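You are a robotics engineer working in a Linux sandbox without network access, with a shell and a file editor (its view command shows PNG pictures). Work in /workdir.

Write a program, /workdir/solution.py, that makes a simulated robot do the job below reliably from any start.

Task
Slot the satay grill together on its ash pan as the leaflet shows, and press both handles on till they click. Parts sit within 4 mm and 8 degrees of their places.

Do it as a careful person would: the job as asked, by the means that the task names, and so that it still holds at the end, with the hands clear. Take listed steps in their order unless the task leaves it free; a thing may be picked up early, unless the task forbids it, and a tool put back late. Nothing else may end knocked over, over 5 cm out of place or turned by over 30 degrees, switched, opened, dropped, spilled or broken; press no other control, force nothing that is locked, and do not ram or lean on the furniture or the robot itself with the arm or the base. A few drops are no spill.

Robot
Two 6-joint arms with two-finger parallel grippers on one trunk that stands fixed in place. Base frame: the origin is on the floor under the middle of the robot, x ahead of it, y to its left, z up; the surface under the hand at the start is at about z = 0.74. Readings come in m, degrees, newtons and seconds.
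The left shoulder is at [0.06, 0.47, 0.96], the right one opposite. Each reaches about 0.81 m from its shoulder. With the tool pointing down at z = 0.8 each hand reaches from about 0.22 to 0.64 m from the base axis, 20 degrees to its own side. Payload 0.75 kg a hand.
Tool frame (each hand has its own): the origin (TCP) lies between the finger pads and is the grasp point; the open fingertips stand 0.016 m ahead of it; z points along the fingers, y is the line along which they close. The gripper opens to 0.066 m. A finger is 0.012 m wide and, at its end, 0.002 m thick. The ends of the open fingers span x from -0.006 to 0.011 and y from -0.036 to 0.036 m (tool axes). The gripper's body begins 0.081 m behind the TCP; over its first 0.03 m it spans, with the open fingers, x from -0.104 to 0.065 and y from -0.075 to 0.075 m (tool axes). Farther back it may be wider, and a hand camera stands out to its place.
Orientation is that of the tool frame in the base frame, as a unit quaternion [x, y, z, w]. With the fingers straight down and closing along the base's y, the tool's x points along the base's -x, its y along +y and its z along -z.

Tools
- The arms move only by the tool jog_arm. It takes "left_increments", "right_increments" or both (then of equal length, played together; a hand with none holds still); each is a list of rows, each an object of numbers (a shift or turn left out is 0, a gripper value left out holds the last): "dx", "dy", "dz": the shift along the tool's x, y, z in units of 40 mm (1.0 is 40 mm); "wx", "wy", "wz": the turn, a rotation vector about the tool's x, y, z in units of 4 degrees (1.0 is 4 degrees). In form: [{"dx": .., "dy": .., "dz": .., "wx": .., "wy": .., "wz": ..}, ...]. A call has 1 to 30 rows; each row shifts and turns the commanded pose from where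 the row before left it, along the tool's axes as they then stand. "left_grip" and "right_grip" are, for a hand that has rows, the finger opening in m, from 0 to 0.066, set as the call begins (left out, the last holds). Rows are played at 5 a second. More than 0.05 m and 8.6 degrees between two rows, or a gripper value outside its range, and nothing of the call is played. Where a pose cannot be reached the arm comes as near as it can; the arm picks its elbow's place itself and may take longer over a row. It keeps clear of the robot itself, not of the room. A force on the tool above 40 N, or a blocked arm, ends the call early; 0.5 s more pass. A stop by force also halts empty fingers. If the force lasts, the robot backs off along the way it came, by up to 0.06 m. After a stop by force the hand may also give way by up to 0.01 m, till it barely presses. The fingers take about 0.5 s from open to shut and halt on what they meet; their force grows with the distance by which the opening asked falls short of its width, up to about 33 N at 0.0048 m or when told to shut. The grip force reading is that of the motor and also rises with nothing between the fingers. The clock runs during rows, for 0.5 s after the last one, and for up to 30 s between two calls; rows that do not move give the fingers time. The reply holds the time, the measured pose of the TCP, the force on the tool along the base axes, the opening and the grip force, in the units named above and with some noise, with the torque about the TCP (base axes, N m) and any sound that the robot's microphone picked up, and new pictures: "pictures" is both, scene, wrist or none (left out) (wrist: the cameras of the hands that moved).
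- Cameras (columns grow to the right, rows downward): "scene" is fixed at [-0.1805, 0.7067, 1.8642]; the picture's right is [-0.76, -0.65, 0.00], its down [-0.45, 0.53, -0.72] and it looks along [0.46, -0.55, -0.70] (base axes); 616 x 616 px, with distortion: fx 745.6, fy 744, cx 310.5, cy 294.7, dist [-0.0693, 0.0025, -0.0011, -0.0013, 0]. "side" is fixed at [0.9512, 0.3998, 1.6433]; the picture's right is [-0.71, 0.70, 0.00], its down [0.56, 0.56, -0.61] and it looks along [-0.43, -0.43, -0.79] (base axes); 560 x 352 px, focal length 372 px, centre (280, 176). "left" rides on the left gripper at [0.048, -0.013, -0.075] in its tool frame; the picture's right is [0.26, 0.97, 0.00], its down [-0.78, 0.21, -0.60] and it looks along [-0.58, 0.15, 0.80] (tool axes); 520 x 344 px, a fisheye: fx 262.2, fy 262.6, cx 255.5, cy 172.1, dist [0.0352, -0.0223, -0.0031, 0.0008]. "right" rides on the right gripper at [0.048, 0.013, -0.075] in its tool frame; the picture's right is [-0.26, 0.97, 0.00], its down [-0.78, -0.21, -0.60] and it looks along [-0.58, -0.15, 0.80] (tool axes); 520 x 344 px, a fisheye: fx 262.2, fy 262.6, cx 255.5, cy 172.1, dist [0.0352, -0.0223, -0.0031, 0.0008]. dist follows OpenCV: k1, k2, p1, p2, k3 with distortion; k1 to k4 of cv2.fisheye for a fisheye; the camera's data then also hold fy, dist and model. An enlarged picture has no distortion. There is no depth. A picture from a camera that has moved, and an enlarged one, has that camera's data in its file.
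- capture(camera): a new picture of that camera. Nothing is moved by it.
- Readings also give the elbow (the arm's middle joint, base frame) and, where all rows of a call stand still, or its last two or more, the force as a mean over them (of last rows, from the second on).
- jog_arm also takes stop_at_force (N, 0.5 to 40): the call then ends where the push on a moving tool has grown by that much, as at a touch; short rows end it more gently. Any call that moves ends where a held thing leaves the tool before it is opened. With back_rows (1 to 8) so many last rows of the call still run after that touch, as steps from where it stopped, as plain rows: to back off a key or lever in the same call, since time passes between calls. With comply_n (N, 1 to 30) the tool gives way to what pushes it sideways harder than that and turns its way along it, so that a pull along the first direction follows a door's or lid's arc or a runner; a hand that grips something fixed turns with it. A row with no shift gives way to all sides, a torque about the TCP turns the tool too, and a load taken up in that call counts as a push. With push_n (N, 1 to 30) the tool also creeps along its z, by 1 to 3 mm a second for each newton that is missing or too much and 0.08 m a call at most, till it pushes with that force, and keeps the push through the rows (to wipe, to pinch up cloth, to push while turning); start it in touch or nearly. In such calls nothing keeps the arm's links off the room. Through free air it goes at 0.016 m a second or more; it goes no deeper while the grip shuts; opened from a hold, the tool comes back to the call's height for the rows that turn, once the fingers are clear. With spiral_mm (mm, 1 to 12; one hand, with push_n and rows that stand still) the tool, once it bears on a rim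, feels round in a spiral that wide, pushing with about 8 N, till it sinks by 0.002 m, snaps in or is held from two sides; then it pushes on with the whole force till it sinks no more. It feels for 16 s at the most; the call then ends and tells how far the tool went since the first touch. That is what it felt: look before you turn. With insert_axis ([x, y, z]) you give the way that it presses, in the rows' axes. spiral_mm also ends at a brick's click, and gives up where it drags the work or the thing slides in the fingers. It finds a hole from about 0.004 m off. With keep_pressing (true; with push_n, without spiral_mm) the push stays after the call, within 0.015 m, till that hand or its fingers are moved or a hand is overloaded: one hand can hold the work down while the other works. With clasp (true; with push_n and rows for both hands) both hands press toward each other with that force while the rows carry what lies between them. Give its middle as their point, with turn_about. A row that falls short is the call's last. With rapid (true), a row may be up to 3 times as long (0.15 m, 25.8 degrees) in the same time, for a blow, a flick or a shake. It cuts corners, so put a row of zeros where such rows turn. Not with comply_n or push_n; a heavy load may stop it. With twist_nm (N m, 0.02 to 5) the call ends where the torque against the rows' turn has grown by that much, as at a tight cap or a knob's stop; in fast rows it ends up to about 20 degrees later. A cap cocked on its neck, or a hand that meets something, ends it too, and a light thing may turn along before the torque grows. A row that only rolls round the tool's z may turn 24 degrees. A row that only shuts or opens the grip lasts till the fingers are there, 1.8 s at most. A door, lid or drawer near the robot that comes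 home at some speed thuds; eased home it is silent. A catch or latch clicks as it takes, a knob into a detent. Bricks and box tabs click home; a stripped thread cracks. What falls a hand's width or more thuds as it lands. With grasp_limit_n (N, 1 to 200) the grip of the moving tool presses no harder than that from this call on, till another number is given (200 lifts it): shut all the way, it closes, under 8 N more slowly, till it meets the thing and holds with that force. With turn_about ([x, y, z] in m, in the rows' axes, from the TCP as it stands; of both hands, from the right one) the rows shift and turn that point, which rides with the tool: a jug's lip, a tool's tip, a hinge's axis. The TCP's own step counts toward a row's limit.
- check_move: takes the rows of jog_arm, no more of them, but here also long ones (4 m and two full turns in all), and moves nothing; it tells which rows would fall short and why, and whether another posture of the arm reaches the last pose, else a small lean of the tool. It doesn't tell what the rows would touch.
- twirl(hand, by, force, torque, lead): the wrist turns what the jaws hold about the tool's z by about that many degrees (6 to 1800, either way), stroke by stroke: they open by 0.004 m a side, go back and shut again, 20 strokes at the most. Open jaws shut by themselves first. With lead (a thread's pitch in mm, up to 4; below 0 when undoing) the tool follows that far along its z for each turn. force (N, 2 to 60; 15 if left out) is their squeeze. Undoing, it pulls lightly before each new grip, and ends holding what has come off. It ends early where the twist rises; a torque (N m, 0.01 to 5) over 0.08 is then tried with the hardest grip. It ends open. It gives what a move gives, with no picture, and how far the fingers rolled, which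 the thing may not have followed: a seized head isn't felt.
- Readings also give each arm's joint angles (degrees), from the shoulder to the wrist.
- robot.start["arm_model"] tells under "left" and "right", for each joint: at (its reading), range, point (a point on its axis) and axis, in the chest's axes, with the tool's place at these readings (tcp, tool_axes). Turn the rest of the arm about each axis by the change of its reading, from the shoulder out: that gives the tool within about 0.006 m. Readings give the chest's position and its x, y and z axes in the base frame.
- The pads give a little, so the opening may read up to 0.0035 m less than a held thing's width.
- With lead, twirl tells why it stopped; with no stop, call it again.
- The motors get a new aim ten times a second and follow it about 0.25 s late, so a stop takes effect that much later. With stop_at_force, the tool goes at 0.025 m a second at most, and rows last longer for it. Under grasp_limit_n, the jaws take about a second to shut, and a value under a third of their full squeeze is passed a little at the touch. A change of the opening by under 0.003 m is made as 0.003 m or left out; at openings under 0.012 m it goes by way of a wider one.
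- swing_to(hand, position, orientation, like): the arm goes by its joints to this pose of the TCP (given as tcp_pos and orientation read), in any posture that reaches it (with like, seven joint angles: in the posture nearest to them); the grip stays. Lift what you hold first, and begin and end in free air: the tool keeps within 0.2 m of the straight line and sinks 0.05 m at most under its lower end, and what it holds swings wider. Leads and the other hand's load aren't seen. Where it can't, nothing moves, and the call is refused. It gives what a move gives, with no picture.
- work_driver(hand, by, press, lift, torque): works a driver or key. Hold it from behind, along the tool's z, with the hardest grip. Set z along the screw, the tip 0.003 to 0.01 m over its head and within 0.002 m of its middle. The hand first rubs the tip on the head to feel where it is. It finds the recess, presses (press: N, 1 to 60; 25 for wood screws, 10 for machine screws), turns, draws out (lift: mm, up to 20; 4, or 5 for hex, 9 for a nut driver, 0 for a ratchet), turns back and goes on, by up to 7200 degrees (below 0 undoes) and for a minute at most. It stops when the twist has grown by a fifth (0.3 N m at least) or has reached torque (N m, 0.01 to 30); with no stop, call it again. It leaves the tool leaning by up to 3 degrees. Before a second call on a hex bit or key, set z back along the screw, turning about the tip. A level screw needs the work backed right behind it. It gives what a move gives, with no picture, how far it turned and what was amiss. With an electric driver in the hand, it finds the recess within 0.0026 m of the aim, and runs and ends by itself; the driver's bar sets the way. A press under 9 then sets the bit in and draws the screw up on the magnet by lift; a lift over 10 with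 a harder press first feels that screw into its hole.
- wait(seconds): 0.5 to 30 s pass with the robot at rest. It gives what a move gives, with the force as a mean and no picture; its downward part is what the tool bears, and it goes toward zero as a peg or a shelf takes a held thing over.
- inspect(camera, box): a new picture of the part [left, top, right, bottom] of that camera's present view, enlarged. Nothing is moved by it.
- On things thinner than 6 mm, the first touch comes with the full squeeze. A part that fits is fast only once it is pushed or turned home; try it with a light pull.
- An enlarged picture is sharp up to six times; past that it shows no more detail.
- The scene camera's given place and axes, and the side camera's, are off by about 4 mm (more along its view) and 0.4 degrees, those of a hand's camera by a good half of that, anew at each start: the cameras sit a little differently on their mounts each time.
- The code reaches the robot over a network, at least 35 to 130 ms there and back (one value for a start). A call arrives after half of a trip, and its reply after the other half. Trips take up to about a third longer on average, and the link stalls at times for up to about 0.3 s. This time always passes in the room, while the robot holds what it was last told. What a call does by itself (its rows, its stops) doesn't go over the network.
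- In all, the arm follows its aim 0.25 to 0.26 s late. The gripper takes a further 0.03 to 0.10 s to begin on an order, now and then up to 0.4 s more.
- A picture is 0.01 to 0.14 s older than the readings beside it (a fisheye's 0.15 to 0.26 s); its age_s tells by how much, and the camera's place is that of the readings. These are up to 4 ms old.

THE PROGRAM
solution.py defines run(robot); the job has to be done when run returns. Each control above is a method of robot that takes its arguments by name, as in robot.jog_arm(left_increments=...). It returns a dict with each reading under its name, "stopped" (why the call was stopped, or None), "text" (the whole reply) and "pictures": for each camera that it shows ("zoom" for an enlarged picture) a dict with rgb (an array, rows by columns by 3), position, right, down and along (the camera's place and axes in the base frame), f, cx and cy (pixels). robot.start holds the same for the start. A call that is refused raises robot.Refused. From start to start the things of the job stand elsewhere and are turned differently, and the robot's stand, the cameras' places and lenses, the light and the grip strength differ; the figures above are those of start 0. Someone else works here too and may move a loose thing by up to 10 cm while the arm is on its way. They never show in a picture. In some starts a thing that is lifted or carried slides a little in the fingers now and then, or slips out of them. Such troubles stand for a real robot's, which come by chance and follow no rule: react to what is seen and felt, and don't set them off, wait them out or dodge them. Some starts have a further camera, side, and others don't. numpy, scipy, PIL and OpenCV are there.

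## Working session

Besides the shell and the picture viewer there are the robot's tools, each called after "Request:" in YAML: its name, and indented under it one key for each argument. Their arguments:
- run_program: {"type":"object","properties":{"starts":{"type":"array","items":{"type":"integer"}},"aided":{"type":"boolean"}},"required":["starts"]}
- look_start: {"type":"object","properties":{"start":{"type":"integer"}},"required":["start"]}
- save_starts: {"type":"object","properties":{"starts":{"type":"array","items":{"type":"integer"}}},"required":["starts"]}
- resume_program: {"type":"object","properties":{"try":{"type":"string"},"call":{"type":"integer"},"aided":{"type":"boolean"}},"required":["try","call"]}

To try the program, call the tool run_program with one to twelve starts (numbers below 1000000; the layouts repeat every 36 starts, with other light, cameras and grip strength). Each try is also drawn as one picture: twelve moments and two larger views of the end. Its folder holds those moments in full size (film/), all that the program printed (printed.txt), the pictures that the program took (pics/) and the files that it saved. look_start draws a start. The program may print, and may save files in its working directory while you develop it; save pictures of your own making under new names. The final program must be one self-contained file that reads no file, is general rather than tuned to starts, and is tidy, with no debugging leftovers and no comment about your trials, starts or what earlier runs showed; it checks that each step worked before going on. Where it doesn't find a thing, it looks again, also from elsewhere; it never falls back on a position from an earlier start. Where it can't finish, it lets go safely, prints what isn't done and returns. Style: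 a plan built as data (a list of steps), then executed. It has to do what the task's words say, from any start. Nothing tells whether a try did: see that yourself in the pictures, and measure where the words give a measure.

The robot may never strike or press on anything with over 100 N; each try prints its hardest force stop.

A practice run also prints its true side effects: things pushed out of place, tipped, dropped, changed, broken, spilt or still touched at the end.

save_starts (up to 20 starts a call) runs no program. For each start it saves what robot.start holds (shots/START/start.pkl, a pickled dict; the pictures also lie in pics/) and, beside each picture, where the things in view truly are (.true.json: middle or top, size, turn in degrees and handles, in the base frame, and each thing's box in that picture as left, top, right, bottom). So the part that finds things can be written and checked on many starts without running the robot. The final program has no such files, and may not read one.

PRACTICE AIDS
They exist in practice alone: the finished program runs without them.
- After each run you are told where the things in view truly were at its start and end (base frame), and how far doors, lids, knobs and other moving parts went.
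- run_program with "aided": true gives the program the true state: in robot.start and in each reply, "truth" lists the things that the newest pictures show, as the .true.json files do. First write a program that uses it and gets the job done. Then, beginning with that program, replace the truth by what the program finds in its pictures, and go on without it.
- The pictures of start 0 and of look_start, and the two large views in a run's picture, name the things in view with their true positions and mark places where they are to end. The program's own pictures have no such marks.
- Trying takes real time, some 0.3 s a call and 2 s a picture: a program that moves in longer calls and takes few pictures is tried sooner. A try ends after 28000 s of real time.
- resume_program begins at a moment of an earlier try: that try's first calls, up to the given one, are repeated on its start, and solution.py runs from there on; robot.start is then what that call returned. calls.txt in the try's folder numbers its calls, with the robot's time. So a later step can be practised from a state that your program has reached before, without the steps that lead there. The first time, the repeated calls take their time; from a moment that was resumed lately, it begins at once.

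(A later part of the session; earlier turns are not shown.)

```bash
cd /workdir; cat src/10_base.py src/20_shapes.py
```

```text
"""Slots the satay grill together on its ash pan and presses the handles on.

The program keeps a small solid model of the work place. It fits that model's edges to the
pictures, which tells where the parts and the hands truly are, and steers by the result.
Lengths are in metres and angles in degrees, except that shapes are drawn in millimetres
and that small turns (rotation vectors) are in radians.
"""
import copy
import heapq
import itertools
from collections import Counter, namedtuple

import cv2
import numpy as np
from scipy.linalg import block_diag
from scipy.optimize import linprog
from scipy.spatial.distance import cdist
from scipy.spatial.transform import Rotation
from scipy.stats import qmc

cv2.setNumThreads(1)
MM, DEG = 1e-3, np.pi / 180
X, Y, Z = np.eye(3)
HANDS = ("left", "right")


class Trouble(Exception):
    """A step did not work out."""


# ------------------------------------------------------------------------------ poses

def turn(axis, degrees):
    return cv2.Rodrigues(np.asarray(axis, float) * (degrees * DEG))[0]


def pose(place=(0, 0, 0), axes=None):
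    T = np.eye(4)
    T[:3, 3] = place
    if axes is not None:
        T[:3, :3] = axes
    return T


def turned(axis, degrees):
    return pose(axes=turn(axis, degrees))


def inverse(T):
    return pose(-T[:3, :3].T @ T[:3, 3], T[:3, :3].T)


def apply(T, points):
    return np.asarray(points) @ T[:3, :3].T + T[:3, 3]


def shifted(T, shift):
    return pose(T[:3, 3] + shift, T[:3, :3])


def twist(v):
    """The pose of a small motion: a shift followed by a rotation vector."""
    return pose(v[:3], cv2.Rodrigues(np.array(v[3:], float))[0])


def untwist(T):
    return np.r_[T[:3, 3], Rotation.from_matrix(T[:3, :3]).as_rotvec()]


def blend(A, B, share):
    return A @ twist(untwist(inverse(A) @ B) * share)


def gap(A, B):
    """Distance and angle between two poses."""
    v = untwist(inverse(A) @ B)
    return np.linalg.norm(v[:3]), np.linalg.norm(v[3:]) / DEG


def unit(v):
    return v / np.maximum(np.linalg.norm(v, axis=-1, keepdims=True), 1e-12)


def spread(millimetres, degrees):
    """Covariance of a pose that is known to so many millimetres and degrees."""
    return np.diag(np.r_[np.ones(3) * millimetres * MM, np.ones(3) * degrees * DEG] ** 2)


def carried(covariance, T):
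    """The covariance of a pose, told for a frame that is fixed to it at T."""
    A = block_diag(T[:3, :3].T, T[:3, :3].T)
    A[:3, 3:] = T[:3, :3].T @ np.cross(np.eye(3), T[:3, 3]).T
    return A @ covariance @ A.T


# ----------------------------------------------------------------------------- shapes

# How each material looks beside the board's top, as log brightness and two log hues:
# on upright faces, on faces that look up, and how far these stray.
MATERIALS = {
    "unknown": ((0.0, -0.25, -0.03), (0.0, -0.25, -0.03), (0.9, 0.3, 0.08)),
    "table": ((-0.6, 0.1, -0.04), (0.0, -0.12, -0.07), (0.2, 0.08, 0.02)),
    "board": ((-0.6, 0.11, -0.02), (0.0, 0.0, 0.0), (0.25, 0.08, 0.02)),
    "paper": ((0.3, -0.4, -0.04), (0.4, -0.4, -0.04), (0.3, 0.12, 0.03)),
    "wood": ((-0.9, 0.42, -0.03), (-0.6, 0.25, -0.07), (0.3, 0.18, 0.03)),
    "steel": ((-1.1, -0.33, -0.04), (-0.7, -0.48, -0.05), (0.45, 0.13, 0.03)),
    "black": ((-1.5, 0.0, -0.02), (-1.0, -0.32, -0.06), (0.45, 0.2, 0.04)),
    "bright": ((-0.35, 0.0, 0.0), (0.2, -0.4, -0.05), (0.5, 0.13, 0.03)),
    "blue": ((-0.65, -0.62, 0.0), (-0.35, -0.8, -0.01), (0.35, 0.18, 0.04)),
    "robot": ((-1.35, -0.38, -0.05), (-1.35, -0.38, -0.05), (0.4, 0.15, 0.03)),
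}
FACES = np.array([[0, 1, 3, 2], [4, 6, 7, 5], [0, 4, 5, 1], [2, 3, 7, 6], [0, 2, 6, 4], [1, 5, 7, 3]])
EDGES = [(i, j, *sorted(set(FACES[i]) & set(FACES[j])))
         for i, j in itertools.combinations(range(6), 2) if i // 2 != j // 2]


class Shape:
    """A solid made of convex six-sided pieces, with points strung along its outer edges."""

    def __init__(self, **pieces):
        self.material = np.array([list(MATERIALS).index(m) for m, ps in pieces.items() for _ in ps])
        self.corners = np.array([p for ps in pieces.values() for p in ps], float) * MM
        quads = self.corners[:, FACES]
        normal = unit(np.cross(quads[:, :, 2] - quads[:, :, 0], quads[:, :, 3] - quads[:, :, 1]))
        outward = quads.mean(2) - self.corners.mean(1)[:, None]
        self.normal = normal * np.sign((normal * outward).sum(-1))[..., None]
        self.offset = (self.normal * quads.mean(2)).sum(-1)
        self.low, self.high = self.corners.min((0, 1)), self.corners.max((0, 1))
        self.middle = (self.low + self.high) / 2
        self.box = np.array(list(itertools.product(*zip(self.low, self.high))))
        runs = [run for k in range(len(self.corners)) for edge in EDGES for run in self._runs(k, *edge)]
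        self.point, self.step, self.sides, self.piece, self.index, self.room = map(np.concatenate, zip(*runs))
        self.edge = np.repeat(np.arange(len(runs)), [len(run[0]) for run in runs])
        self.skin = self.point[(self.index % 5 == 0) | (self.room <= 1)]

    def filling(self, count):
        """So many points strewn through the solid."""
        shares = qmc.Halton(4, scramble=False).random(count + 1)[1:]
        bulk = np.cumsum(np.ptp(self.corners, axis=1).prod(1))
        points = self.corners[np.searchsorted(bulk / bulk[-1], shares[:, 3])].reshape(count, 2, 2, 2, 3).T
        for share in shares.T[:3]:
            points = points[..., 0, :] * (1 - share) + points[..., 1, :] * share
        return points.T

    def spun(self, T, rotation):
        """The pose T after a rotation about the solid's middle, along its own axes."""
        return T @ pose(self.middle) @ rotation @ pose(-self.middle)

    def _runs(self, k, i, j, a, b):
        """The stretches of one edge of piece k that no neighbouring piece covers."""
        a, b, sides = self.corners[k, a], self.corners[k, b], self.normal[k, [i, j]]
        count = int(np.clip(np.linalg.norm(b - a) / MM, 1, 200)) | 1
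        points = a + np.outer(np.arange(count) + 0.5, b - a) / count
        same = self.material == self.material[k]
        free = np.ones(count, bool)
        for n, m in (sides, sides[::-1]):
            probe = points + 0.1 * MM * n - 0.2 * MM * unit(m - n * (m @ n))
            free &= self.outside(probe)[:, same].min(1) > 0
        for start, end in np.flatnonzero(np.diff(np.r_[0, free, 0])).reshape(-1, 2):
            n = end - start
            index = np.arange(n) - n // 2
            yield (points[start:end], np.tile((b - a) / count, (n, 1)), np.tile(sides, (n, 1, 1)),
                   np.full(n, k), index, n / 2 - np.abs(index))

    def outside(self, points):
        """About how far each point lies outside of each piece."""
        heights = points @ self.normal.transpose(1, 2, 0) - self.offset.T[:, None]
        return heights.max(0)

    def outside_box(self, points):
        return np.maximum(self.low - points, points - self.high).max(-1)

    def cast(self, origin, rays):
        """Distance at which each ray meets the solid (inf if never), and the face it meets."""
        distance, face = np.full(len(rays), np.inf), np.zeros(len(rays), int)
        with np.errstate(divide="ignore", invalid="ignore"):
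            a, b = (self.low - origin)[:, None] / rays.T, (self.high - origin)[:, None] / rays.T
            near = np.flatnonzero(np.maximum(np.minimum(a, b).max(0), 0) <= np.maximum(a, b).min(0))
            slope = rays[near].astype("f") @ self.normal.transpose(1, 2, 0).astype("f")
            reach = (self.offset - self.normal @ origin).T[:, None].astype("f") / slope
        entry = np.where(slope < 0, reach, -np.inf)
        first = entry.max(0)
        first[(first > np.where(slope >= 0, reach, np.inf).min(0)) | (first < 0)] = np.inf
        piece, rows = first.argmin(1), np.arange(len(near))
        distance[near], face[near] = first[rows, piece], piece * 6 + entry[:, rows, piece].argmax(0)
        return distance, face


def block(xs, ys, zs):
    return list(itertools.product(sorted(xs), sorted(ys), sorted(zs)))


def about(middle, width):
    return middle - width / 2, middle + width / 2


def notch(middle, width, edge, floor, flare, flare_depth):
    """Outline of a slot with a flared mouth that is cut from the height edge to the height floor."""
    a, b = about(middle, width)
    throat = edge + np.sign(floor - edge) * flare_depth
    return [(a - flare, edge), (a, throat), (a, floor), (b, floor), (b, throat), (b + flare, edge)]


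def sheet(bottom, top):
    """A plate in the x-z plane, between two outlines of (x, z) points."""
    stops = sorted({x for x, _ in bottom + top})
    return [[(x, y, np.interp(x, *zip(*outline))) for x in (a + 1e-6, b - 1e-6)
             for y in about(0, 3) for outline in (bottom, top)] for a, b in zip(stops, stops[1:])]


def loft(*sections):
    """Pieces between four-cornered sections."""
    return [list(a) + list(b) for a, b in zip(sections, sections[1:])]


# Each part has its origin in the middle of its underside and is gripped across its y axis.
SIGNS = (-1, 1)
SLOT_X, CHANNEL_Y, BAR_PITCH = 47.0, 100.0, 36.0
PAN_FLOOR, SLOT_FLOOR, SIDE_SLOT, NOTCH_FLOOR, HANDLE_SLOT = 6.0, 42.0, 26.0, 63.0, 16.0
CROSS_FOOT = [(-62.5, 2.5), (-60, 0), (60, 0), (62.5, 2.5)]


def cross_plate(height, middle):
    slots = [notch(s * SLOT_X, 4, height, SLOT_FLOOR, 2.5, 2.5) for s in SIGNS]
    return sheet(CROSS_FOOT, [(-62.5, height)] + slots[0] + middle + slots[1] + [(62.5, height)])


SHAPES = {
    "end plate": Shape(black=cross_plate(76, [(-18, 76), (-18, 101), (-16, 104), (16, 104), (18, 101), (18, 76)])),
    "dividing plate": Shape(bright=cross_plate(62, [])),
    "side plate": Shape(blue=sheet(
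        [(-116, 0)] + [p for k in (-1, 0, 1) for p in notch(k * CHANNEL_Y, 4, 0, SIDE_SLOT, 2.5, 2.5)] + [(116, 0)],
        [(-116, 68)] + [p for k in range(-2, 3) for p in notch(k * BAR_PITCH, 9, 68, NOTCH_FLOOR, 2.5, 2.5)]
        + [(116, 68)])),
    "grate": Shape(steel=[block(about(0, 94), about(0, 88), (22, 25)), block(about(0, 28), about(0, 4), (25, 47))]
                   + [block(about(0, 94), (s * 41, s * 44), (0, 22)) for s in SIGNS]),
    "bar": Shape(bright=[block(about(0, 124), about(0, 8), (0, 8))]),
    "handle": Shape(wood=[block(about(0, 60), about(0, 22), (0, 24))]),
}
# Turns about its middle that leave a part the same, and those that leave it much alike.
HALF_TURNS, ROLLS = [pose(), turned(Z, 180)], [turned(X, 90 * k) for k in range(4)]
SAME = {kind: [a @ b for a in HALF_TURNS for b in (ROLLS if kind == "bar" else ROLLS[:1])] for kind in SHAPES}
ALIKE = {"grate": [pose(), turned(Z, 90)], "handle": ROLLS[:2], "bar": ROLLS[:1]}
ALIKE.update({kind: ROLLS[::2] for kind in SHAPES if kind not in ALIKE})
WEIGHTS = {"end plate": 2.3, "dividing plate": 1.7, "side plate": 3.4, "grate": 2.5, "bar": 0.6, "handle": 0.2}
PAN = Shape(steel=[block(about(0, 132), about(0, 244), (0, PAN_FLOOR))]
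            + [block((s * 63, s * 66), about(0, 244), (PAN_FLOOR, 16)) for s in SIGNS]
            + [block(about(0, 126), (s * 119, s * 122), (PAN_FLOOR, 16)) for s in SIGNS]
            + [[(x, k * CHANNEL_Y + s * y, z) for x in about(0, 76) for y, top in rib for z in (PAN_FLOOR, top)]
               for k in (-1, 0, 1) for s in SIGNS for rib in (((2, 17), (4, 20)), ((4, 20), (6, 20)))])

# The kitting board, from the middle of its top: the pan's nest and the racks of the plates.
BOARD_TOP, NEST = 0.75, (15, 0)
RACKS = [("end plate", -70, 205, 0), ("dividing plate", -70, 275, 0), ("end plate", -70, 345, 0),
         ("side plate", 52, 290, 90), ("side plate", 112, 290, 90)]
BOARD = Shape(
    board=[block(about(0, 320), about(0, 860), (-10, 0))],
    wood=[block(about(x, 70), (y + s * 2, y + s * 10), (0, 14)) for _, x, y, yaw in RACKS if not yaw for s in SIGNS]
    + [block((x + s * 4, x + s * 10), about(y + t * 52, 32), (0, 16))
       for _, x, y, yaw in RACKS if yaw for s in SIGNS for t in SIGNS]
    + [block((NEST[0] + s * a, NEST[0] + s * 73), (t * b, t * c), (0, 5))
       for s in SIGNS for t in SIGNS for a, b, c in ((67, 104, 123), (48, 123, 129))])

TABLE = Shape(table=[block((-215, 570), (-610, 900), (-40, -10))])
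# Room that is left to the things at the table's left end, and the leaflet from the middle of its foot.
KEEP_OUT = Shape(unknown=[block((50, 400), (470, 900), (-10, 100))])
LEAFLET = Shape(paper=[block((0, 3), about(0, 420), (0, 300)) @ turn(Y, 30).T])

# The robot: a finger from its tip back, the gripper's body in the tool frame, and the arm's links.
FINGER = [[(-2.4, 0.4, 17), (-2.4, 1.9, 17), (8.45, -0.05, 16.05), (8.45, 2, 16.05)]] + [
    [(x, y, z) for x in xs for y in (inner, 27.5)] for xs, inner, z in
    [((-22.4, 19.8), 5.8, -41.7), ((-24.6, 28.5), 5.5, -47), ((-27.5, 29), 6.5, -58), ((-22, 21.5), 7, -65), ((-21, 21), 7, -82)]]
FINGER_TIPS = {s: Shape(robot=np.array(loft(*FINGER[:2])) * (1, s, 1)) for s in SIGNS}
FINGER_ROOTS = {s: Shape(robot=np.array(loft(*FINGER[1:])) * (1, s, 1)) for s in SIGNS}
PALM = Shape(robot=[block((-22, 22), (-76, 76), (-110, -81)), block((-35, 30), (-28, 28), (-222, -110)),
                    block((22, 68), (-27, 27), (-104, -76)), block((-108, -35), (-42, 42), (-136, -92))])
FOREARM = Shape(robot=[block((-33, 33), (-33, 33), (-30, 320))])
UPPER_ARM = Shape(robot=[block((-25, 25), (-35, 35), (0, 270)), block((-25, 80), (-35, 35), (270, 325))])
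```

```bash
cd /workdir; cat src/30_vision.py src/35_finding.py
```

```text
# ----------------------------------------------------------------------------- seeing

class Frame:
    """A thing, hand or camera: its pose on its parent, and how unsure that is (None: sure)."""

    def __init__(self, local, parent=None, shape=None, doubt=None, kind=None, traced=True):
        self.local, self.parent, self.shape, self.doubt, self.kind = local, parent, shape, doubt, kind
        self.traced = traced
        self.seen, self.match = 0, 0.0

    @property
    def pose(self):
        return self.local if self.parent is None else self.parent.pose @ self.local

    def lineage(self):
        return [self] + ([] if self.parent is None else self.parent.lineage())

    def attach(self, parent):
        self.local = self.pose if parent is None else inverse(parent.pose) @ self.pose
        self.parent = parent


def tint(rgb):
    """Log brightness and two log hues; steps in them don't depend on exposure or colour cast."""
    return np.log(np.asarray(rgb, "f") + 6) @ np.array([[1 / 3, 1, -0.5], [1 / 3, 0, 1], [1 / 3, -1, -0.5]], "f")


UPRIGHT, LEVEL, STRAYS = np.array(list(MATERIALS.values())).transpose(1, 0, 2)
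Hits = namedtuple("Hits", "distance body face material normal")
Traces = namedtuple("Traces", "body edge point slope pixel across scale step stray weight")


class View:
    """A picture with its lens and the frame of its camera."""

    def __init__(self, picture, frame):
        self.rgb, self.frame = np.asarray(picture["rgb"], "f"), frame
        self.focal = np.array([picture["f"], picture.get("fy", picture["f"])])
        self.centre = np.array([picture["cx"], picture["cy"]]) - 0.5
        self.dist = np.array(picture.get("dist", np.zeros(5)), float)
        self.fisheye = picture.get("model") == "fisheye"
        self.size = np.array(self.rgb.shape[1::-1])
        self.blinds, self.seen, self.match = [], 0, 0.0

    def frozen(self, moving, doubt):
        """This view as it stays valid after the camera and the moving bodies have gone elsewhere."""
        view = copy.copy(self)
        view.frame = Frame(self.frame.pose, doubt=doubt)
        view.blinds = [Frame(body.pose, shape=body.shape, traced=False) for body in moving]
        return view

    def project(self, points):
        """Pixels of points in the base frame; those outside the lens's field land far away."""
        x, y, z = np.moveaxis(apply(inverse(self.frame.pose), points), -1, 0)
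        k, r = self.dist, np.hypot(x, y) + 1e-12
        angle = np.arctan2(r, z)
        if self.fisheye:
            grow = angle * np.polyval([*k[::-1], 1], angle ** 2) / r
            u, v = x * grow, y * grow
        else:
            x, y = x / np.maximum(z, 1e-6), y / np.maximum(z, 1e-6)
            r2 = x * x + y * y
            grow = np.polyval([k[4], k[1], k[0], 1], r2)
            u = x * grow + 2 * k[2] * x * y + k[3] * (r2 + 2 * x * x)
            v = y * grow + 2 * k[3] * x * y + k[2] * (r2 + 2 * y * y)
        return np.where((angle < 1.04)[..., None], np.stack([u, v], -1) * self.focal + self.centre, -1e4)

    def rays(self, pixels):
        lens = np.array([[self.focal[0], 0, self.centre[0]], [0, self.focal[1], self.centre[1]], [0, 0, 1]])
        undo = cv2.fisheye.undistortPoints if self.fisheye else cv2.undistortPoints
        flat = undo(np.array(pixels, float).reshape(-1, 1, 2), lens, self.dist).reshape(-1, 2)
        return unit(np.c_[flat, np.ones(len(flat))]) @ self.frame.pose[:3, :3].T

    def shows(self, pixels, margin=0):
        return np.all((pixels >= margin) & (pixels <= self.size - 1 - margin), -1)

    def colours(self, pixels):
        return cv2.remap(self.rgb, pixels.astype("f"), None, cv2.INTER_LINEAR, borderMode=cv2.BORDER_REPLICATE)


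def cast(bodies, origin, rays):
    """What each ray meets first."""
    n = len(rays)
    hits = Hits(np.full(n, np.inf), np.full(n, -1), np.zeros(n, int), np.zeros(n, int), np.tile(Z, (n, 1)))
    for k, body in enumerate(bodies):
        T = body.pose
        distance, face = body.shape.cast((origin - T[:3, 3]) @ T[:3, :3], rays @ T[:3, :3])
        new = np.flatnonzero(distance < hits.distance)
        hits.distance[new], hits.body[new], hits.face[new] = distance[new], k, face[new]
        hits.material[new] = body.shape.material[face[new] // 6]
        hits.normal[new] = body.shape.normal.reshape(-1, 3)[face[new]] @ T[:3, :3].T
    return hits


def visible(view, bodies, points):
    """Which of these points a view shows, with nothing in front of them."""
    eye = view.frame.pose[:3, 3]
    hits = cast(bodies + view.blinds, eye, unit(points - eye))
    return view.shows(view.project(points), 12) & (hits.distance > np.linalg.norm(points - eye, axis=1) - 6 * MM)


def outline(view, body, spacing):
    """Points on the edges of a body that face the camera, about spacing pixels apart."""
    shape, T, eye = body.shape, body.pose, view.frame.pose[:3, 3]
    facing = np.einsum("nij,nj->ni", shape.sides, apply(inverse(T), eye) - shape.point) > 0
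    k = np.flatnonzero(facing.any(1))
    point = apply(T, shape.point[k])
    pixel = view.project(point)
    along = view.project(point + shape.step[k] @ T[:3, :3].T) - pixel
    pitch = np.linalg.norm(along, axis=1) + 1e-6
    keep = view.shows(pixel, 5) & (shape.index[k] % np.ceil(spacing / pitch) == 0) & (shape.room[k] * pitch > 1.8)
    return shape.edge[k[keep]], point[keep], pixel[keep], unit(along[keep])[:, ::-1] * (1, -1)


def trace(view, bodies, wanted, spacing=7):
    """The model's edges that should show in a view, with the step in colour to expect at each."""
    eye = view.frame.pose[:3, 3]
    outlines = [outline(view, body, spacing) for body in wanted]
    body = np.repeat([bodies.index(b) for b in wanted], [len(o[0]) for o in outlines])
    if not len(body):
        return None
    edge, point, pixel, across = map(np.concatenate, zip(*outlines))
    probes = pixel[:, None] + across[:, None] * np.array([-3, -0.8, 0.8, 3])[:, None]
    hits = Hits(*(a.reshape(len(body), 4, *a.shape[1:]) for a in cast(bodies + view.blinds, eye, view.rays(probes))))
    distance = np.linalg.norm(point - eye, axis=1)
    scale = view.focal[0] / distance
    ahead = (distance[:, None] - hits.distance[:, 1:3]) / (1.5 * MM + 4 / scale)[:, None]
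    own = hits.body[:, 1:3] == body[:, None]
    visible = (own & (ahead > -4)).any(1) & (ahead < np.where(own, 2, 1)).all(1)
    tints = UPRIGHT[hits.material] + np.maximum(hits.normal[..., 2:], 0) * (LEVEL - UPRIGHT)[hits.material]
    step = tints[:, 2] - tints[:, 1]
    stray = np.hypot(STRAYS[hits.material[:, 1]], STRAYS[hits.material[:, 2]])
    crease = hits.material[:, 1] == hits.material[:, 2]
    stray[crease] *= 0.7
    strength = np.linalg.norm(step, axis=1)
    clutter = np.linalg.norm(tints[:, [0, 3]] - tints[:, 1:3], axis=2).max(1)
    weight = np.where(crease, 0.4, 1.0) * np.where(clutter > 0.1, 0.4, 1.0)
    keep = visible & (strength > 0.13) & (clutter < 0.7 * strength)
    slope = np.stack([((view.project(point + 1e-5 * a) - pixel) * across).sum(1) / 1e-5 for a in (X, Y, Z)], 1)
    traces = Traces(body, edge + 1000 * body, point, slope, pixel, across, scale, step, stray, weight)
    return Traces(*(a[keep] for a in traces)) if keep.any() else None


def search(view, traces, reach, count=5):
    """For each traced point, the likeliest edges in the picture across it: offsets and merits."""
    offsets = np.arange(-int(reach.max()) - 3, int(reach.max()) + 4)
    line = traces.pixel[:, None] + traces.across[:, None] * offsets[:, None]
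    along = traces.across[:, None, ::-1] * (1, -1)
    profile = sum(view.colours(line + t * along) for t in (-1.3, 0, 1.3)) / 3
    slope = np.linalg.norm(profile[:, 2:] - profile[:, :-2], axis=2)
    before, here, after = slope[:, :-2], slope[:, 1:-1], slope[:, 2:]
    place = offsets[2:-2] + 0.5 * (after - before) / np.maximum(2 * here - before - after, 1e-6)
    tints = tint(profile)
    step = tints[:, 4:] - tints[:, :-4]
    place += 0.2 * np.clip(step[..., 0], -1.5, 1.5)
    expected = 0.9 * traces.step[:, None]
    misfit = ((step - expected) ** 2 / (traces.stray[:, None] ** 2 + (0.2 * expected) ** 2)).sum(2)
    size = np.linalg.norm(step, axis=2) / np.maximum(0.12, 0.3 * np.linalg.norm(expected, axis=2))
    merit = np.exp(-0.3 * misfit) * size ** 4 / (1 + size ** 4) * here ** 2 / (here ** 2 + 36)
    merit *= (here > before) & (here >= after) & (np.abs(place) <= reach[:, None]) & view.shows(line[:, 2:-2], 2)
    best = np.argsort(-merit, 1)[:, :count]
    merit = np.take_along_axis(merit, best, 1)
    return np.where(merit > 0, np.take_along_axis(place, best, 1), 0), merit


class Evidence:
    """Edges found near the model's in some views, and how these shift as the free frames move."""

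    def __init__(self, views, bodies, free, covariance, wanted):
        self.bodies, columns = bodies, []
        for number, view in enumerate(views):
            riders = view.frame.lineage()
            signs = np.array([[int(f in b.lineage()) - int(f in riders) for f in free] for b in bodies])
            moving = [b for b, s in zip(bodies, signs) if b in wanted and s.any()]
            traces = trace(view, bodies, moving) if moving else None
            if traces is None:
                continue
            J = np.hstack([signs[traces.body, k, None] * np.c_[
                traces.slope @ T[:3, :3], np.cross(traces.point - T[:3, 3], traces.slope) @ T[:3, :3]]
                for k, T in enumerate(f.pose for f in free)])
            noise = np.hypot(0.45, 0.2 * MM * traces.scale)
            reach = np.minimum(3 * np.sqrt(((J @ covariance) * J).sum(1)) + 2 + 3 * noise, 70)
            _, group, size = np.unique(traces.edge, return_inverse=True, return_counts=True)
            weight = traces.weight / (1 + size[group] / 6)
            columns.append((J, *search(view, traces, reach), noise, weight, traces.body, np.full(len(J), number)))
        if not columns:
            columns = [(np.zeros((0, 6 * len(free))), *np.zeros((2, 0, 5)), *np.zeros((4, 0)))]
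        self.J, self.offset, self.merit, self.noise, self.weight, self.body, self.view = \
            map(np.concatenate, zip(*columns))

    def support(self, motion, blur):
        miss = self.offset - (self.J @ motion)[:, None]
        return self.merit * np.exp(-0.5 * miss ** 2 / (2 * self.noise ** 2 + blur ** 2)[:, None])

    def settle(self, motion, centre, information, blurs):
        """Climb from a motion to the nearest best one. Gives its score, it, and its information."""
        for blur in blurs:
            support = 12 * self.support(motion, blur)
            share = support / (1 + support.sum(1, keepdims=True))
            weight = self.weight / (self.noise ** 2 + blur ** 2)
            total = information + (self.J.T * (weight * share.sum(1))) @ self.J
            motion = np.linalg.solve(total, information @ centre + self.J.T @ (weight * (share * self.offset).sum(1)))
        score = self.weight @ np.log1p(12 * self.support(motion, blurs[-1]).max(1))
        return score - 0.5 * (motion - centre) @ information @ (motion - centre), motion, total

    def agreement(self, motion, chosen):
        """How much edge should show among the chosen points, and the share of it that does."""
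        weight = self.weight[chosen]
        found = np.minimum(self.support(motion, 0.5)[chosen].max(1) / 0.25, 1)
        return weight.sum(), float(weight @ found / max(weight.sum(), 1e-6))


def fit(views, bodies, free, wanted=None, guesses=12, rounds=3):
    """Move the free frames, within their doubt, till the edges of the wanted bodies match the views."""
    wanted = [b for b in (bodies if wanted is None else wanted) if b.traced]
    origins = [f.local for f in free]
    prior = block_diag(*(f.doubt for f in free))
    information, covariance = np.linalg.inv(prior), prior
    random = np.random.default_rng(0)
    for stage in range(rounds):
        evidence = Evidence(views, bodies, free, covariance, wanted)
        centre = np.concatenate([untwist(inverse(f.local) @ T) for f, T in zip(free, origins)])
        sway = np.sqrt(np.median(np.r_[((evidence.J @ covariance) * evidence.J).sum(1), 1]))
        starts = [(np.zeros(len(centre)), min(sway, 12))]
        if stage == 0:
            draws = random.standard_normal((guesses, len(centre))) @ np.linalg.cholesky(prior).T
            starts += [(draw, min(sway / 2, 8)) for draw in draws]
        tries = [evidence.settle(start, centre, information, np.geomspace(max(blur, 1), 0.7, 8))
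                 for start, blur in starts]
        score, motion, total = evidence.settle(max(tries, key=lambda t: t[0])[1], centre, information, [0.5, 0, 0])
        for frame, part in zip(free, motion.reshape(-1, 6)):
            frame.local = frame.local @ twist(part)
        posterior = np.linalg.inv(total)
        covariance = 2 * posterior + 0.01 * prior
        if np.abs(evidence.J @ motion).max(initial=0) < 4:
            break
    for k, frame in enumerate(free):
        frame.doubt = posterior[6 * k:6 * k + 6, 6 * k:6 * k + 6]
    for body in wanted:
        body.seen, body.match = evidence.agreement(motion, evidence.body == bodies.index(body))
    for k, view in enumerate(views):
        view.seen, view.match = evidence.agreement(motion, evidence.view == k)
    return score


def camera_pose(picture):
    axes = np.array([picture["right"], picture["down"], picture["along"]]).T
    return pose(picture["position"], Rotation.from_matrix(axes).as_matrix())


# ---------------------------------------------------------------------------- finding

def likeness(tints, material):
    """Log likelihood that these colours, taken beside the board's, are those of a material."""
    stray = STRAYS[material]
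    span, miss = (LEVEL - UPRIGHT)[material] / stray, (tints - UPRIGHT[material]) / stray
    share = np.clip((miss * span).sum(-1) / np.maximum((span * span).sum(-1), 1e-6), 0, 1)
    return -3.5 * np.log1p(((miss - share[..., None] * span) ** 2).sum(-1) / 4) - np.log(stray).sum(-1)


class Stains:
    """For each cell of a view, how much more it looks like a material than like what should be there."""

    CELL = 3

    def __init__(self, view, things, material, points):
        self.eye, self.grid = view.frame.pose[:3, 3], view.size // self.CELL
        columns, rows = self.grid * self.CELL
        tints = tint(cv2.resize(view.rgb[:rows, :columns], tuple(self.grid), interpolation=cv2.INTER_AREA)).reshape(-1, 3)
        self.rays = view.rays((np.indices(self.grid).T.reshape(-1, 2) + 0.5) * self.CELL - 0.5)
        hits = cast(things + view.blinds, self.eye, self.rays)
        names = np.array(list(MATERIALS))[hits.material]
        ground = np.isin(names, ("board", "table")) & (hits.normal[:, 2] > 0.9)
        if ground.any():
            casts = tints[ground] - LEVEL[hits.material[ground]]
            tints -= np.median(casts[casts[:, 0] >= np.quantile(casts[:, 0], 0.3)], axis=0)
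        self.stain = (np.clip(likeness(tints, material) - likeness(tints, hits.material), -2, 2) / 2).astype("f")
        depth = np.where(self.grown(np.isin(names, ("robot", "paper", "unknown")), 5), 0, hits.distance)
        pixels = view.project(points)
        self.shown = view.shows(pixels, self.CELL) & (ground.sum() > 500)
        self.cells = np.where(self.shown, ((pixels + 0.5) // self.CELL) @ (1, self.grid[0]), 0).astype("i")
        self.shown &= np.linalg.norm(points - self.eye, axis=1) < depth[self.cells] + MM

    def grown(self, mask, cells):
        return cv2.dilate(mask.astype("B").reshape(self.grid[::-1]), np.ones((cells, cells))).ravel() > 0

    def explain(self, part):
        """Wipe out the stain that a part accounts for."""
        self.stain[self.grown(cast([part], self.eye, self.rays).body == 0, 3)] = -0.2

    def before_points(self):
        return self.stain[self.cells] * self.shown


def level_doubt(T, sideways, yaw, height=0.1, tilt=0.2):
    """Doubt about a thing at T that may have slid and turned on what it rests on."""
    return carried(spread((sideways, sideways, height), (tilt, tilt, yaw)), pose(axes=T[:3, :3]))


def settle(part, things):
    """Let a part come to rest on the things under it, if that moves it only a little. Tells whether so."""
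    shape, T = part.shape, part.pose
    for _ in range(3):
        points, middle = apply(T, shape.point[::2]), apply(T, shape.middle)
        floor = np.full(len(points), BOARD_TOP + TABLE.high[2])
        for thing in things:
            if thing is not part and thing.traced:
                heights = np.arange(-12, 9)[:, None] * MM + np.round(points[:, 2], 3)
                probes = apply(inverse(thing.pose), points * (1, 1, 0) + (heights - 0.5 * MM)[..., None] * Z)
                inside = thing.shape.outside_box(probes) < 0
                inside[inside] = thing.shape.outside(probes[inside]).min(1, initial=1) < 0
                floor = np.maximum(floor, (heights * inside).max(0))
        lifts = np.c_[np.ones(len(points)), np.cross(points - middle, Z)[:, :2]]
        rise, *tip = linprog([1, 0, 0], -lifts, points[:, 2] - floor, bounds=[(-1, 1)] + [(-0.3, 0.3)] * 2).x
        T = pose(middle) @ twist([0, 0, rise, *tip, 0]) @ pose(-middle) @ T
    near = np.linalg.norm(apply(T, shape.box) - apply(part.pose, shape.box), axis=1).mean() < 5.5 * MM
    if near:
        part.local = part.local @ inverse(part.pose) @ T
    return near


class Hunt:
    """A search for parts of one kind in a box: first by their colour in all views, then by their edges."""

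    VOXEL = 3 * MM

    def __init__(self, kind, views, things, low, high):
        self.kind, self.shape, self.views, self.things, self.low = kind, SHAPES[kind], views, list(things), low
        self.size = np.ceil((high - low) / self.VOXEL).astype(int)
        self.points = low + np.indices(self.size).reshape(3, -1).T * self.VOXEL
        self.random, self.filling = np.random.default_rng(0), self.shape.filling(60) - self.shape.middle
        self.stains = [Stains(view, things, self.shape.material[0], self.points) for view in views]
        self.penalty = np.zeros(len(self.points))
        for thing in things:
            if thing.shape in (BOARD, TABLE):
                corners = apply(thing.pose, thing.shape.corners[0])
                self.penalty[((self.points > corners.min(0) - Z) & (self.points < corners.max(0) - MM)).all(1)] = 1

    def merits(self, clue, places, turns):
        cells = np.rint((self.filling @ turns.as_matrix().swapaxes(1, 2) + (places - self.low)[:, None]) / self.VOXEL)
        inside = ((cells >= 0) & (cells < self.size)).all(-1)
        clues = clue[np.ravel_multi_index(cells.astype(int).T, self.size, mode="clip").T]
        return np.where(inside, clues, -0.5).mean(1)

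    def guess(self):
        """The best pose by colour that a round of random trials comes to, and its merit."""
        clue = (sum(s.before_points() for s in self.stains) - 0.2) / (sum(s.shown for s in self.stains) + 0.5) - self.penalty
        random, odds = self.random, np.maximum(clue, 0) ** 3 + 1e-9
        faces = Rotation.from_euler("x", 90 * random.choice(4, (6000, 1), p=(0.4, 0.25, 0.1, 0.25)), degrees=True)
        turns = Rotation.from_euler("z", random.uniform(0, 2 * np.pi, (6000, 1))) * faces
        turns = Rotation.from_rotvec(random.normal(0, 0.5, (6000, 3)) * (random.random((6000, 1)) < 0.3)) * turns
        places = random.choice(self.points, 6000, p=odds / odds.sum()) - turns.apply(random.choice(self.filling, 6000))
        for scale, keep in zip(np.geomspace(1, 0.08, 14), np.geomspace(150, 1, 14).round().astype(int)):
            merits = self.merits(clue, places, turns) - 0.15 * np.arccos(np.abs(turns.as_matrix()[:, 2]).max(1).clip(0, 1))
            broods = merits.reshape(-1, 25)
            best = (broods.argmax(1) + 25 * np.arange(len(broods)))[np.argsort(-broods.max(1))[:keep]].repeat(25)
            shake = random.normal(0, scale, (len(best), 6)) * (np.arange(len(best)) % 25 > 0)[:, None]
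            places = places[best] + shake[:, :3] * (8 * MM, 8 * MM, 4 * MM)
            turns = Rotation.from_rotvec(shake[:, 3:] * (0.1, 0.1, 0.25)) * turns[best]
        return pose(places[0], turns[0].as_matrix()) @ pose(-self.shape.middle), merits.max()

    def match(self, part):
        """Fit a part to the views; these may give a little."""
        views = [view.frozen(view.blinds, view.frame.doubt) for view in self.views
                 if view.shows(view.project(part.pose[:3, 3]), -40)]
        return fit(views, self.things + [part], [part] + [view.frame for view in views], [part], guesses=20, rounds=4)

    def trial(self, T):
        """Fit a part from this pose. It scores the less, the less it could lie like that."""
        part = Frame(T, shape=self.shape, doubt=spread(3, 4), kind=self.kind)
        score = 0.6 * self.match(part)
        if settle(part, self.things):
            part.doubt = level_doubt(part.pose, 2, 2)
            score = self.match(part)
        body = apply(part.pose, self.filling + self.shape.middle)
        buried = max(np.mean(t.shape.outside(apply(inverse(t.pose), body)).min(1) < -MM) for t in self.things)
        return score * (buried < 0.15 and clearance([part], self.things) < 4 * MM), part

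    def next(self):
        """The likeliest part that is not yet known, or None if the guess does not hold."""
        T, merit = self.guess()
        self.penalty[self.shape.outside_box(apply(inverse(T), self.points)) < 4 * MM] += 0.3
        if merit < 0.15:
            return None
        if self.kind in ("bar", "handle"):
            T = self.shape.spun(T, turned(X, -np.arctan2(T[2, 1], T[2, 2]) / DEG))
        trials = [self.trial(self.shape.spun(T, rotation)) for rotation in ALIKE[self.kind]]
        score, part = max(trials, key=lambda trial: trial[0])
        log('  hunt', self.kind, round(merit, 2), [round(t[0]) for t in trials], round(part.seen), round(part.match, 2), apply(part.pose, self.shape.middle) / MM)
        if score < 10 or part.match < 0.5:
            return None
        for stains in self.stains:
            stains.explain(part)
        self.things.append(part)
        return part


def slot_shade(view, bodies, T):
    """How much darker a handle's underside is along its middle, were the handle at T; nan if it doesn't show."""
    eye = view.frame.pose[:3, 3]
    points = apply(T, np.stack(np.meshgrid(np.arange(-15, 16, 5), np.arange(-8, 9), 0), -1)[:, :, 0] * MM)
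    if unit(eye - T[:3, 3]) @ T[:3, 2] > -0.35 or visible(view, bodies, points[4:-4].reshape(-1, 3)).mean() < 0.8:
        return np.nan
    profile = np.convolve(np.median(tint(view.colours(view.project(points)))[..., 0], axis=1), np.ones(2) / 2, "valid")
    return max(min(profile[:k].max(), profile[k:].max()) - profile[k] for k in range(4, len(profile) - 4))
```

```bash
cd /workdir; cat src/40_arm.py
```

```text
# ------------------------------------------------------------------------------- arms

UPPER_ARM_END, FOREARM_LENGTH, HAND_LENGTH = np.array([0.0595, 0, 0.3]), 0.3, 0.1997
JOINT_RANGE = np.array([(-60, 110), (-60, 68), (20, 160), (-150, 150), (10, 123), (-172, 172)])
FULL_REACH, WIDE_OPEN = 0.603, 0.066
RESTING = np.array([15.0, -10, 100, 0, 85, 15])


class Servo:
    """Learns by how much each soft joint stays behind its command, from friction and from weight.

    The state is: the error of the commanded pose, the friction, a drifting rest and the give
    under a load (six numbers each), the arm's own sag (four), and how the shoulder's friction
    grows with what it bears.
    """

    def __init__(self):
        self.state = np.r_[np.zeros(6), 0.15, 1.15, 0.4, 0.17, 0.22, 0.17, np.zeros(6),
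                           0, 0.3, 0.2, 0.6, 0.6, 0.6, 2.8, 2.5, 1.1, 1.0, 0.085]
        self.doubt = block_diag(spread((2, 2, 10), (1, 1, 0.2)), np.diag(np.r_[
            0.04, 0.15, 0.08, 0.05, 0.05, 0.05, np.full(6, 0.05), 0, 0.08, 0.1, 0.3, 0.3, 0.3, 0.5, 1.5, 0.5, 2.0, 0.025] ** 2))

    @staticmethod
    def terms(q, ways, load):
        """The matrix that gives command minus angle from the state, for joints that move these ways."""
        slant = np.sin(np.cumsum([q[1] + 11, q[2] - 11, q[4] * np.cos(q[3] * DEG)]) * DEG) * (-0.3, -0.3, -0.1)
        sag = np.zeros((6, 4))
        sag[[1, 1, 2, 4], range(4)] = slant[0] + slant[1], slant[2], slant[1], slant[2]
        binding = np.eye(6)[1] * ways * (abs(slant @ (19, 13, 7) + load[1]) - 7)
        return np.c_[np.zeros((6, 6)), np.diag(ways), np.eye(6), np.diag(load), sag, binding]

    def unsettle(self, degrees):
        self.doubt[12:18, 12:18] += np.diag(np.square(degrees * np.array([0.5, 2, 1, 1, 1, 1])))

    def lose_command(self):
        self.doubt[:6], self.doubt[:, :6] = 0, 0
        self.doubt[:6, :6] = spread(8, 1)

    def learn(self, terms, lead, aim):
        """Take in a measured lead, given how the joints follow the aim; gives the correction of the command."""
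        noise = aim @ spread(0.6, 0.16) @ aim.T + 0.06 ** 2 * np.eye(len(lead))
        gain = self.doubt @ terms.T @ np.linalg.inv(terms @ self.doubt @ terms.T + noise)
        self.state += gain @ (lead - terms @ self.state)
        self.doubt -= gain @ terms @ self.doubt
        correction = twist(self.state[:6])
        self.state[:6] = 0
        return correction


class Arm:
    """One arm: its kinematics, their calibration by its camera, and its moves."""

    def __init__(self, robot, name):
        self.robot, self.name, self.side = robot, name, 1 if name == "left" else -1
        start = robot.start
        self.shoulder = np.add(start["chest position"], start["arm_model"][name]["point"][1]).round(3)
        self.errors, self.sightings, self.trim = np.zeros(18), [], None
        self.error_prior = block_diag(np.diag(np.square([1.3, 0.6, 0.8, 3.5, 2, 2.5])), spread((12, 12, 5), 0.3), spread(0.7, 0.2))
        self.error_doubt = self.error_prior
        self.hand = Frame(pose(), shape=PALM, traced=False)
        self.tips = [Frame(pose(), self.hand, FINGER_TIPS[s]) for s in SIGNS]
        self.gripper = [self.hand] + self.tips + [Frame(pose(), tip, FINGER_ROOTS[s], traced=False)
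                                                  for s, tip in zip(SIGNS, self.tips)]
        self.links = [Frame(pose(), shape=shape, traced=False) for shape in (UPPER_ARM, FOREARM)]
        self.held, self.held_width, self.servo, self.still = None, 0, Servo(), True
        self.read(start)
        self.command = self.chain(self.joints)[-1]
        self.anchor = pose(self.command[:3, 3])
        self.camera = Frame(inverse(self.command) @ camera_pose(start["pictures"][name]), self.hand)

    # Kinematics, as the motors have them and as they truly are.

    def chain(self, q):
        upper = turn(Z, -self.side * q[0]) @ turn(Y, q[1])
        lower = upper @ turn(Y, q[2]) @ turn(Z, -self.side * q[3])
        hand = lower @ turn(Y, q[4]) @ turn(Z, -self.side * q[5])
        elbow = self.shoulder + upper @ UPPER_ARM_END
        tcp = elbow + FOREARM_LENGTH * lower[:, 2] + HAND_LENGTH * hand[:, 2]
        return pose(self.shoulder, upper), pose(elbow, lower), pose(tcp, hand)

    def solve(self, T):
        """Joint angles for one pose of the tool, or for a stack of them."""
        x, y, z = (T[..., :3, 3] - HAND_LENGTH * T[..., :3, 2] - self.shoulder).T
        a, b, c = np.linalg.norm(UPPER_ARM_END), FOREARM_LENGTH, np.sqrt(x * x + y * y + z * z)
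        crook = np.arctan2(UPPER_ARM_END[0], UPPER_ARM_END[2])
        rise, bend = np.arccos(np.clip([(a * a + c * c - b * b) / (2 * a * c), (c * c - a * a - b * b) / (2 * a * b)], -1, 1))
        heading, pitch = np.arctan2(y, x), np.arccos(z / c) - rise
        forearm = Rotation.from_euler("ZY", np.stack([heading, pitch + bend], -1)).as_matrix()
        u, v, w = (forearm.swapaxes(-1, -2) @ T[..., :3, :3]).T
        return np.stack([-self.side * heading, pitch - crook, bend + crook, -self.side * np.arctan2(w[1], w[0]),
                         np.arccos(np.clip(w[2], -1, 1)), -self.side * np.arctan2(v[2], -u[2])], -1) / DEG

    def stand(self, errors):
        return pose(self.shoulder) @ twist(errors[6:12]) @ pose(-self.shoulder)

    def modelled(self, q, errors):
        return self.stand(errors) @ self.chain(q + errors[:6])[-1] @ twist(errors[12:])

    def trimmed(self, T):
        return T if self.trim is None else self.trim @ T

    def motor_pose(self, T):
        return inverse(self.trimmed(self.stand(self.errors))) @ T @ inverse(twist(self.errors[12:]))

    def joints_for(self, T):
        return self.solve(self.motor_pose(T)) - self.errors[:6]

    def stretch(self, T):
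        """Distance from the shoulder to the wrist with the tool at T."""
        T = self.motor_pose(T)
        return np.linalg.norm(T[..., :3, 3] - HAND_LENGTH * T[..., :3, 2] - self.shoulder, axis=-1)

    def strain(self, T):
        """How awkward it is to hold the tool at T; inf where the arm cannot."""
        stretch, q = self.stretch(T), self.joints_for(T)
        room = np.minimum(q - JOINT_RANGE[:, 0], JOINT_RANGE[:, 1] - q).min(-1)
        strain = (np.maximum(stretch - 0.565, 0) / 0.018) ** 3 + (np.maximum(18 - room, 0) / 9) ** 3
        return np.where((stretch > FULL_REACH - 3 * MM) | (room < 2), np.inf, strain)

    def posture(self, q, opening):
        """Set the arm's frames to these joint angles and this opening of the fingers."""
        for link, T in zip(self.links, self.chain(q + self.errors[:6])):
            link.local = self.stand(self.errors) @ T
        self.hand.local = self.trimmed(self.modelled(q, self.errors))
        for s, tip in zip(SIGNS, self.tips):
            tip.local = pose(Y * s * opening / 2)

    def sensitivity(self, q):
        back = inverse(self.modelled(q, self.errors))
        moves = np.array([back @ self.modelled(q, self.errors + 1e-6 * e) for e in np.eye(len(self.errors))])
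        return moves[:, [0, 1, 2, 2, 0, 1], [3, 3, 3, 1, 2, 0]].T / 1e-6

    def doubt(self):
        J = self.sensitivity(self.joints)
        return J @ self.error_doubt @ J.T + spread(0.8, 0.15)

    def calibrate(self):
        """Take the hand's pose as it was just seen, and fit the arm's errors to all such sightings."""
        self.sightings = self.sightings[:10] + self.sightings[10:][-25:] + [(self.joints, self.hand.local, self.hand.doubt)]
        for _ in range(3 if len(self.sightings) < 6 else 1):
            total = np.linalg.inv(self.error_prior)
            pull = -total @ self.errors
            for q, seen, doubt in self.sightings:
                J, miss = self.sensitivity(q), untwist(inverse(self.modelled(q, self.errors)) @ seen)
                weight = np.linalg.inv(doubt + spread(0.5, 0.08))
                if len(self.sightings) >= 6:
                    weight /= np.sqrt(1 + miss @ weight @ miss / 12)
                total, pull = total + J.T @ weight @ J, pull + J.T @ weight @ miss
            self.error_doubt = np.linalg.inv(total)
            self.errors = self.errors + self.error_doubt @ pull

    def believe_sighting(self):
        """Let small moves from here on start from the hand's pose as it was just seen."""
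        self.trim = self.hand.local @ inverse(self.modelled(self.joints, self.errors))

    # Readings and moves.

    def read(self, reply):
        """Take the joint angles from a reply, sharpened by the tool's pose, which is read more finely."""
        q = np.delete(reply[self.name + "_joint angles"], 2).astype(float)
        told = pose(reply[self.name + "_tcp_pos"], Rotation.from_quat(reply[self.name + "_orientation"]).as_matrix())
        back = inverse(self.chain(q)[-1])
        J = np.array([untwist(back @ self.chain(q + 0.01 * e)[-1]) / 0.01 for e in np.eye(6)]).T
        weight = np.linalg.inv(spread(0.12, 0.04))
        self.joints = q + np.linalg.solve(J.T @ weight @ J + np.eye(6) / 0.035 ** 2, J.T @ weight @ untwist(back @ told))
        self.opening, self.reply = reply[self.name + "_width"], reply
        self.posture(self.joints, self.opening)

    def send(self, commands, **options):
        """Play commanded joint angles, one for each row. Gives the reason if the robot stopped."""
        rows, poses = [], [self.command]
        for q in commands:
            start, goal = poses[-1], self.chain(q)[-1]
            count = int(max(np.divide(gap(start, goal), (0.048, 8.3)))) + 1
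            for k in range(count):
                poses.append(blend(start, goal, (k + 1) / count))
                step = untwist(inverse(poses[-2]) @ poses[-1]) / np.repeat([0.04, 4 * DEG], 3)
                rows.append(dict(zip(("dx", "dy", "dz", "wx", "wy", "wz"), step.round(7).tolist())))
        if "grip" in options:
            options[self.name + "_grip"] = float(options.pop("grip"))
        for first in range(0, len(rows), 30):
            self.read(self.robot.jog_arm(**{self.name + "_increments": rows[first:first + 30]}, **options))
            self.command, self.still = poses[-1], False
            log_reply(self)
            if self.reply["stopped"]:
                self.command = self.chain(self.joints)[-1]
                self.anchor = pose(self.command[:3, 3])
                self.servo.lose_command()
                break
        if self.held and self.opening < 0.4 * self.held_width:
            raise Trouble(f"the {self.held.kind} slipped out of the {self.name} hand")
        return self.reply["stopped"]

    def terms(self, q, ways):
        """The servo model's terms, with the torques that it takes to bear what the hand holds."""
        load = np.zeros(6)
        if self.held:
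            upper, lower, hand = self.chain(q)
            axes = [Z, upper[:3, 1], upper[:3, 1], -self.side * lower[:3, 2], lower[:3, 1], -self.side * hand[:3, 2]]
            pivots = [self.shoulder] * 2 + [lower[:3, 3]] + [apply(hand, -HAND_LENGTH * Z)] * 3
            levers = apply(hand @ self.held.local, self.held.shape.middle) - pivots
            load = np.cross(axes, levers)[:, 2] * WEIGHTS[self.held.kind]
        return self.servo.terms(q, ways, load)

    def follow(self, path, free=True, **options):
        """Run through joint angles, one set for each row, leading each joint by what it stays behind.

        In free air, the outcome teaches the servo model.
        """
        before, commands, ways = self.joints, [], np.zeros(6)
        for q, last in zip(path, [before, *path]):
            ways = np.clip(ways + (q - last) / (0.05, 0.04, 0.1, 0.15, 0.15, 0.2), -1, 1)
            commands.append(q + self.terms(q, ways) @ self.servo.state)
        stopped = self.send(commands + commands[-1:], **options)
        self.servo.unsettle(0.01 + 0.008 * np.sqrt(np.abs(self.joints - before)))
        if free and not stopped:
            terms, commanded = self.terms(self.joints, ways), self.solve(self.command)
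            nudges = np.array([twist(e) for e in np.eye(6) * 1e-5])
            terms[:, :6] = (commanded - self.solve(self.anchor @ nudges @ inverse(self.anchor) @ self.command)).T / 1e-5
            aim = (commanded - self.solve(self.command @ nudges)).T / 1e-5
            moved = self.joints - before
            telling = (np.abs(ways) == 1) & ((np.abs(moved) > 0.1) | ((path[-1] - self.joints) * ways > 0.06))
            correction = self.servo.learn(terms[telling], (commanded - self.joints)[telling], aim[telling])
            self.command = self.anchor @ correction @ inverse(self.anchor) @ self.command
        return stopped

    def rest(self, rows=1, **options):
        """Command the joints to where they are, so that they neither creep nor push."""
        self.send([self.joints + self.terms(self.joints, np.zeros(6)) @ self.servo.state] * rows, **options)
        self.still = True

    def line(self, goal, pace):
        """Joint angles along the straight way to a pose, at about pace metres a row."""
        start = self.hand.pose
        distance, angle = gap(start, goal)
        return [self.joints_for(blend(start, goal, share)) for share in eased(max(distance, angle / 200) / pace)]


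def eased(rows):
    """Shares of a way for a move of about so many rows that starts and ends gently."""
    count = int(np.ceil(rows + min(rows, 2)))
    speed = np.minimum(np.minimum(np.arange(count) + 1, (count - 0.6 - np.arange(count)) * 0.8), 2)
    return np.cumsum(speed) / speed.sum() if count else np.ones(1)


def clearance(movers, others, enough=0.03):
    """The least distance between two sets of bodies, looked at up to enough."""
    least = enough
    others = [(b.shape, b.pose) for b in others]
    boxes = np.array([apply(T, shape.box) for shape, T in others])
    lows, highs = boxes.min(1), boxes.max(1)
    for mover in movers:
        T = mover.pose
        box = apply(T, mover.shape.box)
        for k in np.flatnonzero(np.maximum(lows - box.max(0), box.min(0) - highs).max(1) < least):
            between = inverse(others[k][1]) @ T
            for one, other, M in ((mover.shape, others[k][0], between), (others[k][0], mover.shape, inverse(between))):
                points = apply(M, one.skin)
                points = points[((points > other.low - enough) & (points < other.high + enough)).all(1)]
                least = min(least, other.outside(points).min(initial=enough))
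    return least
```

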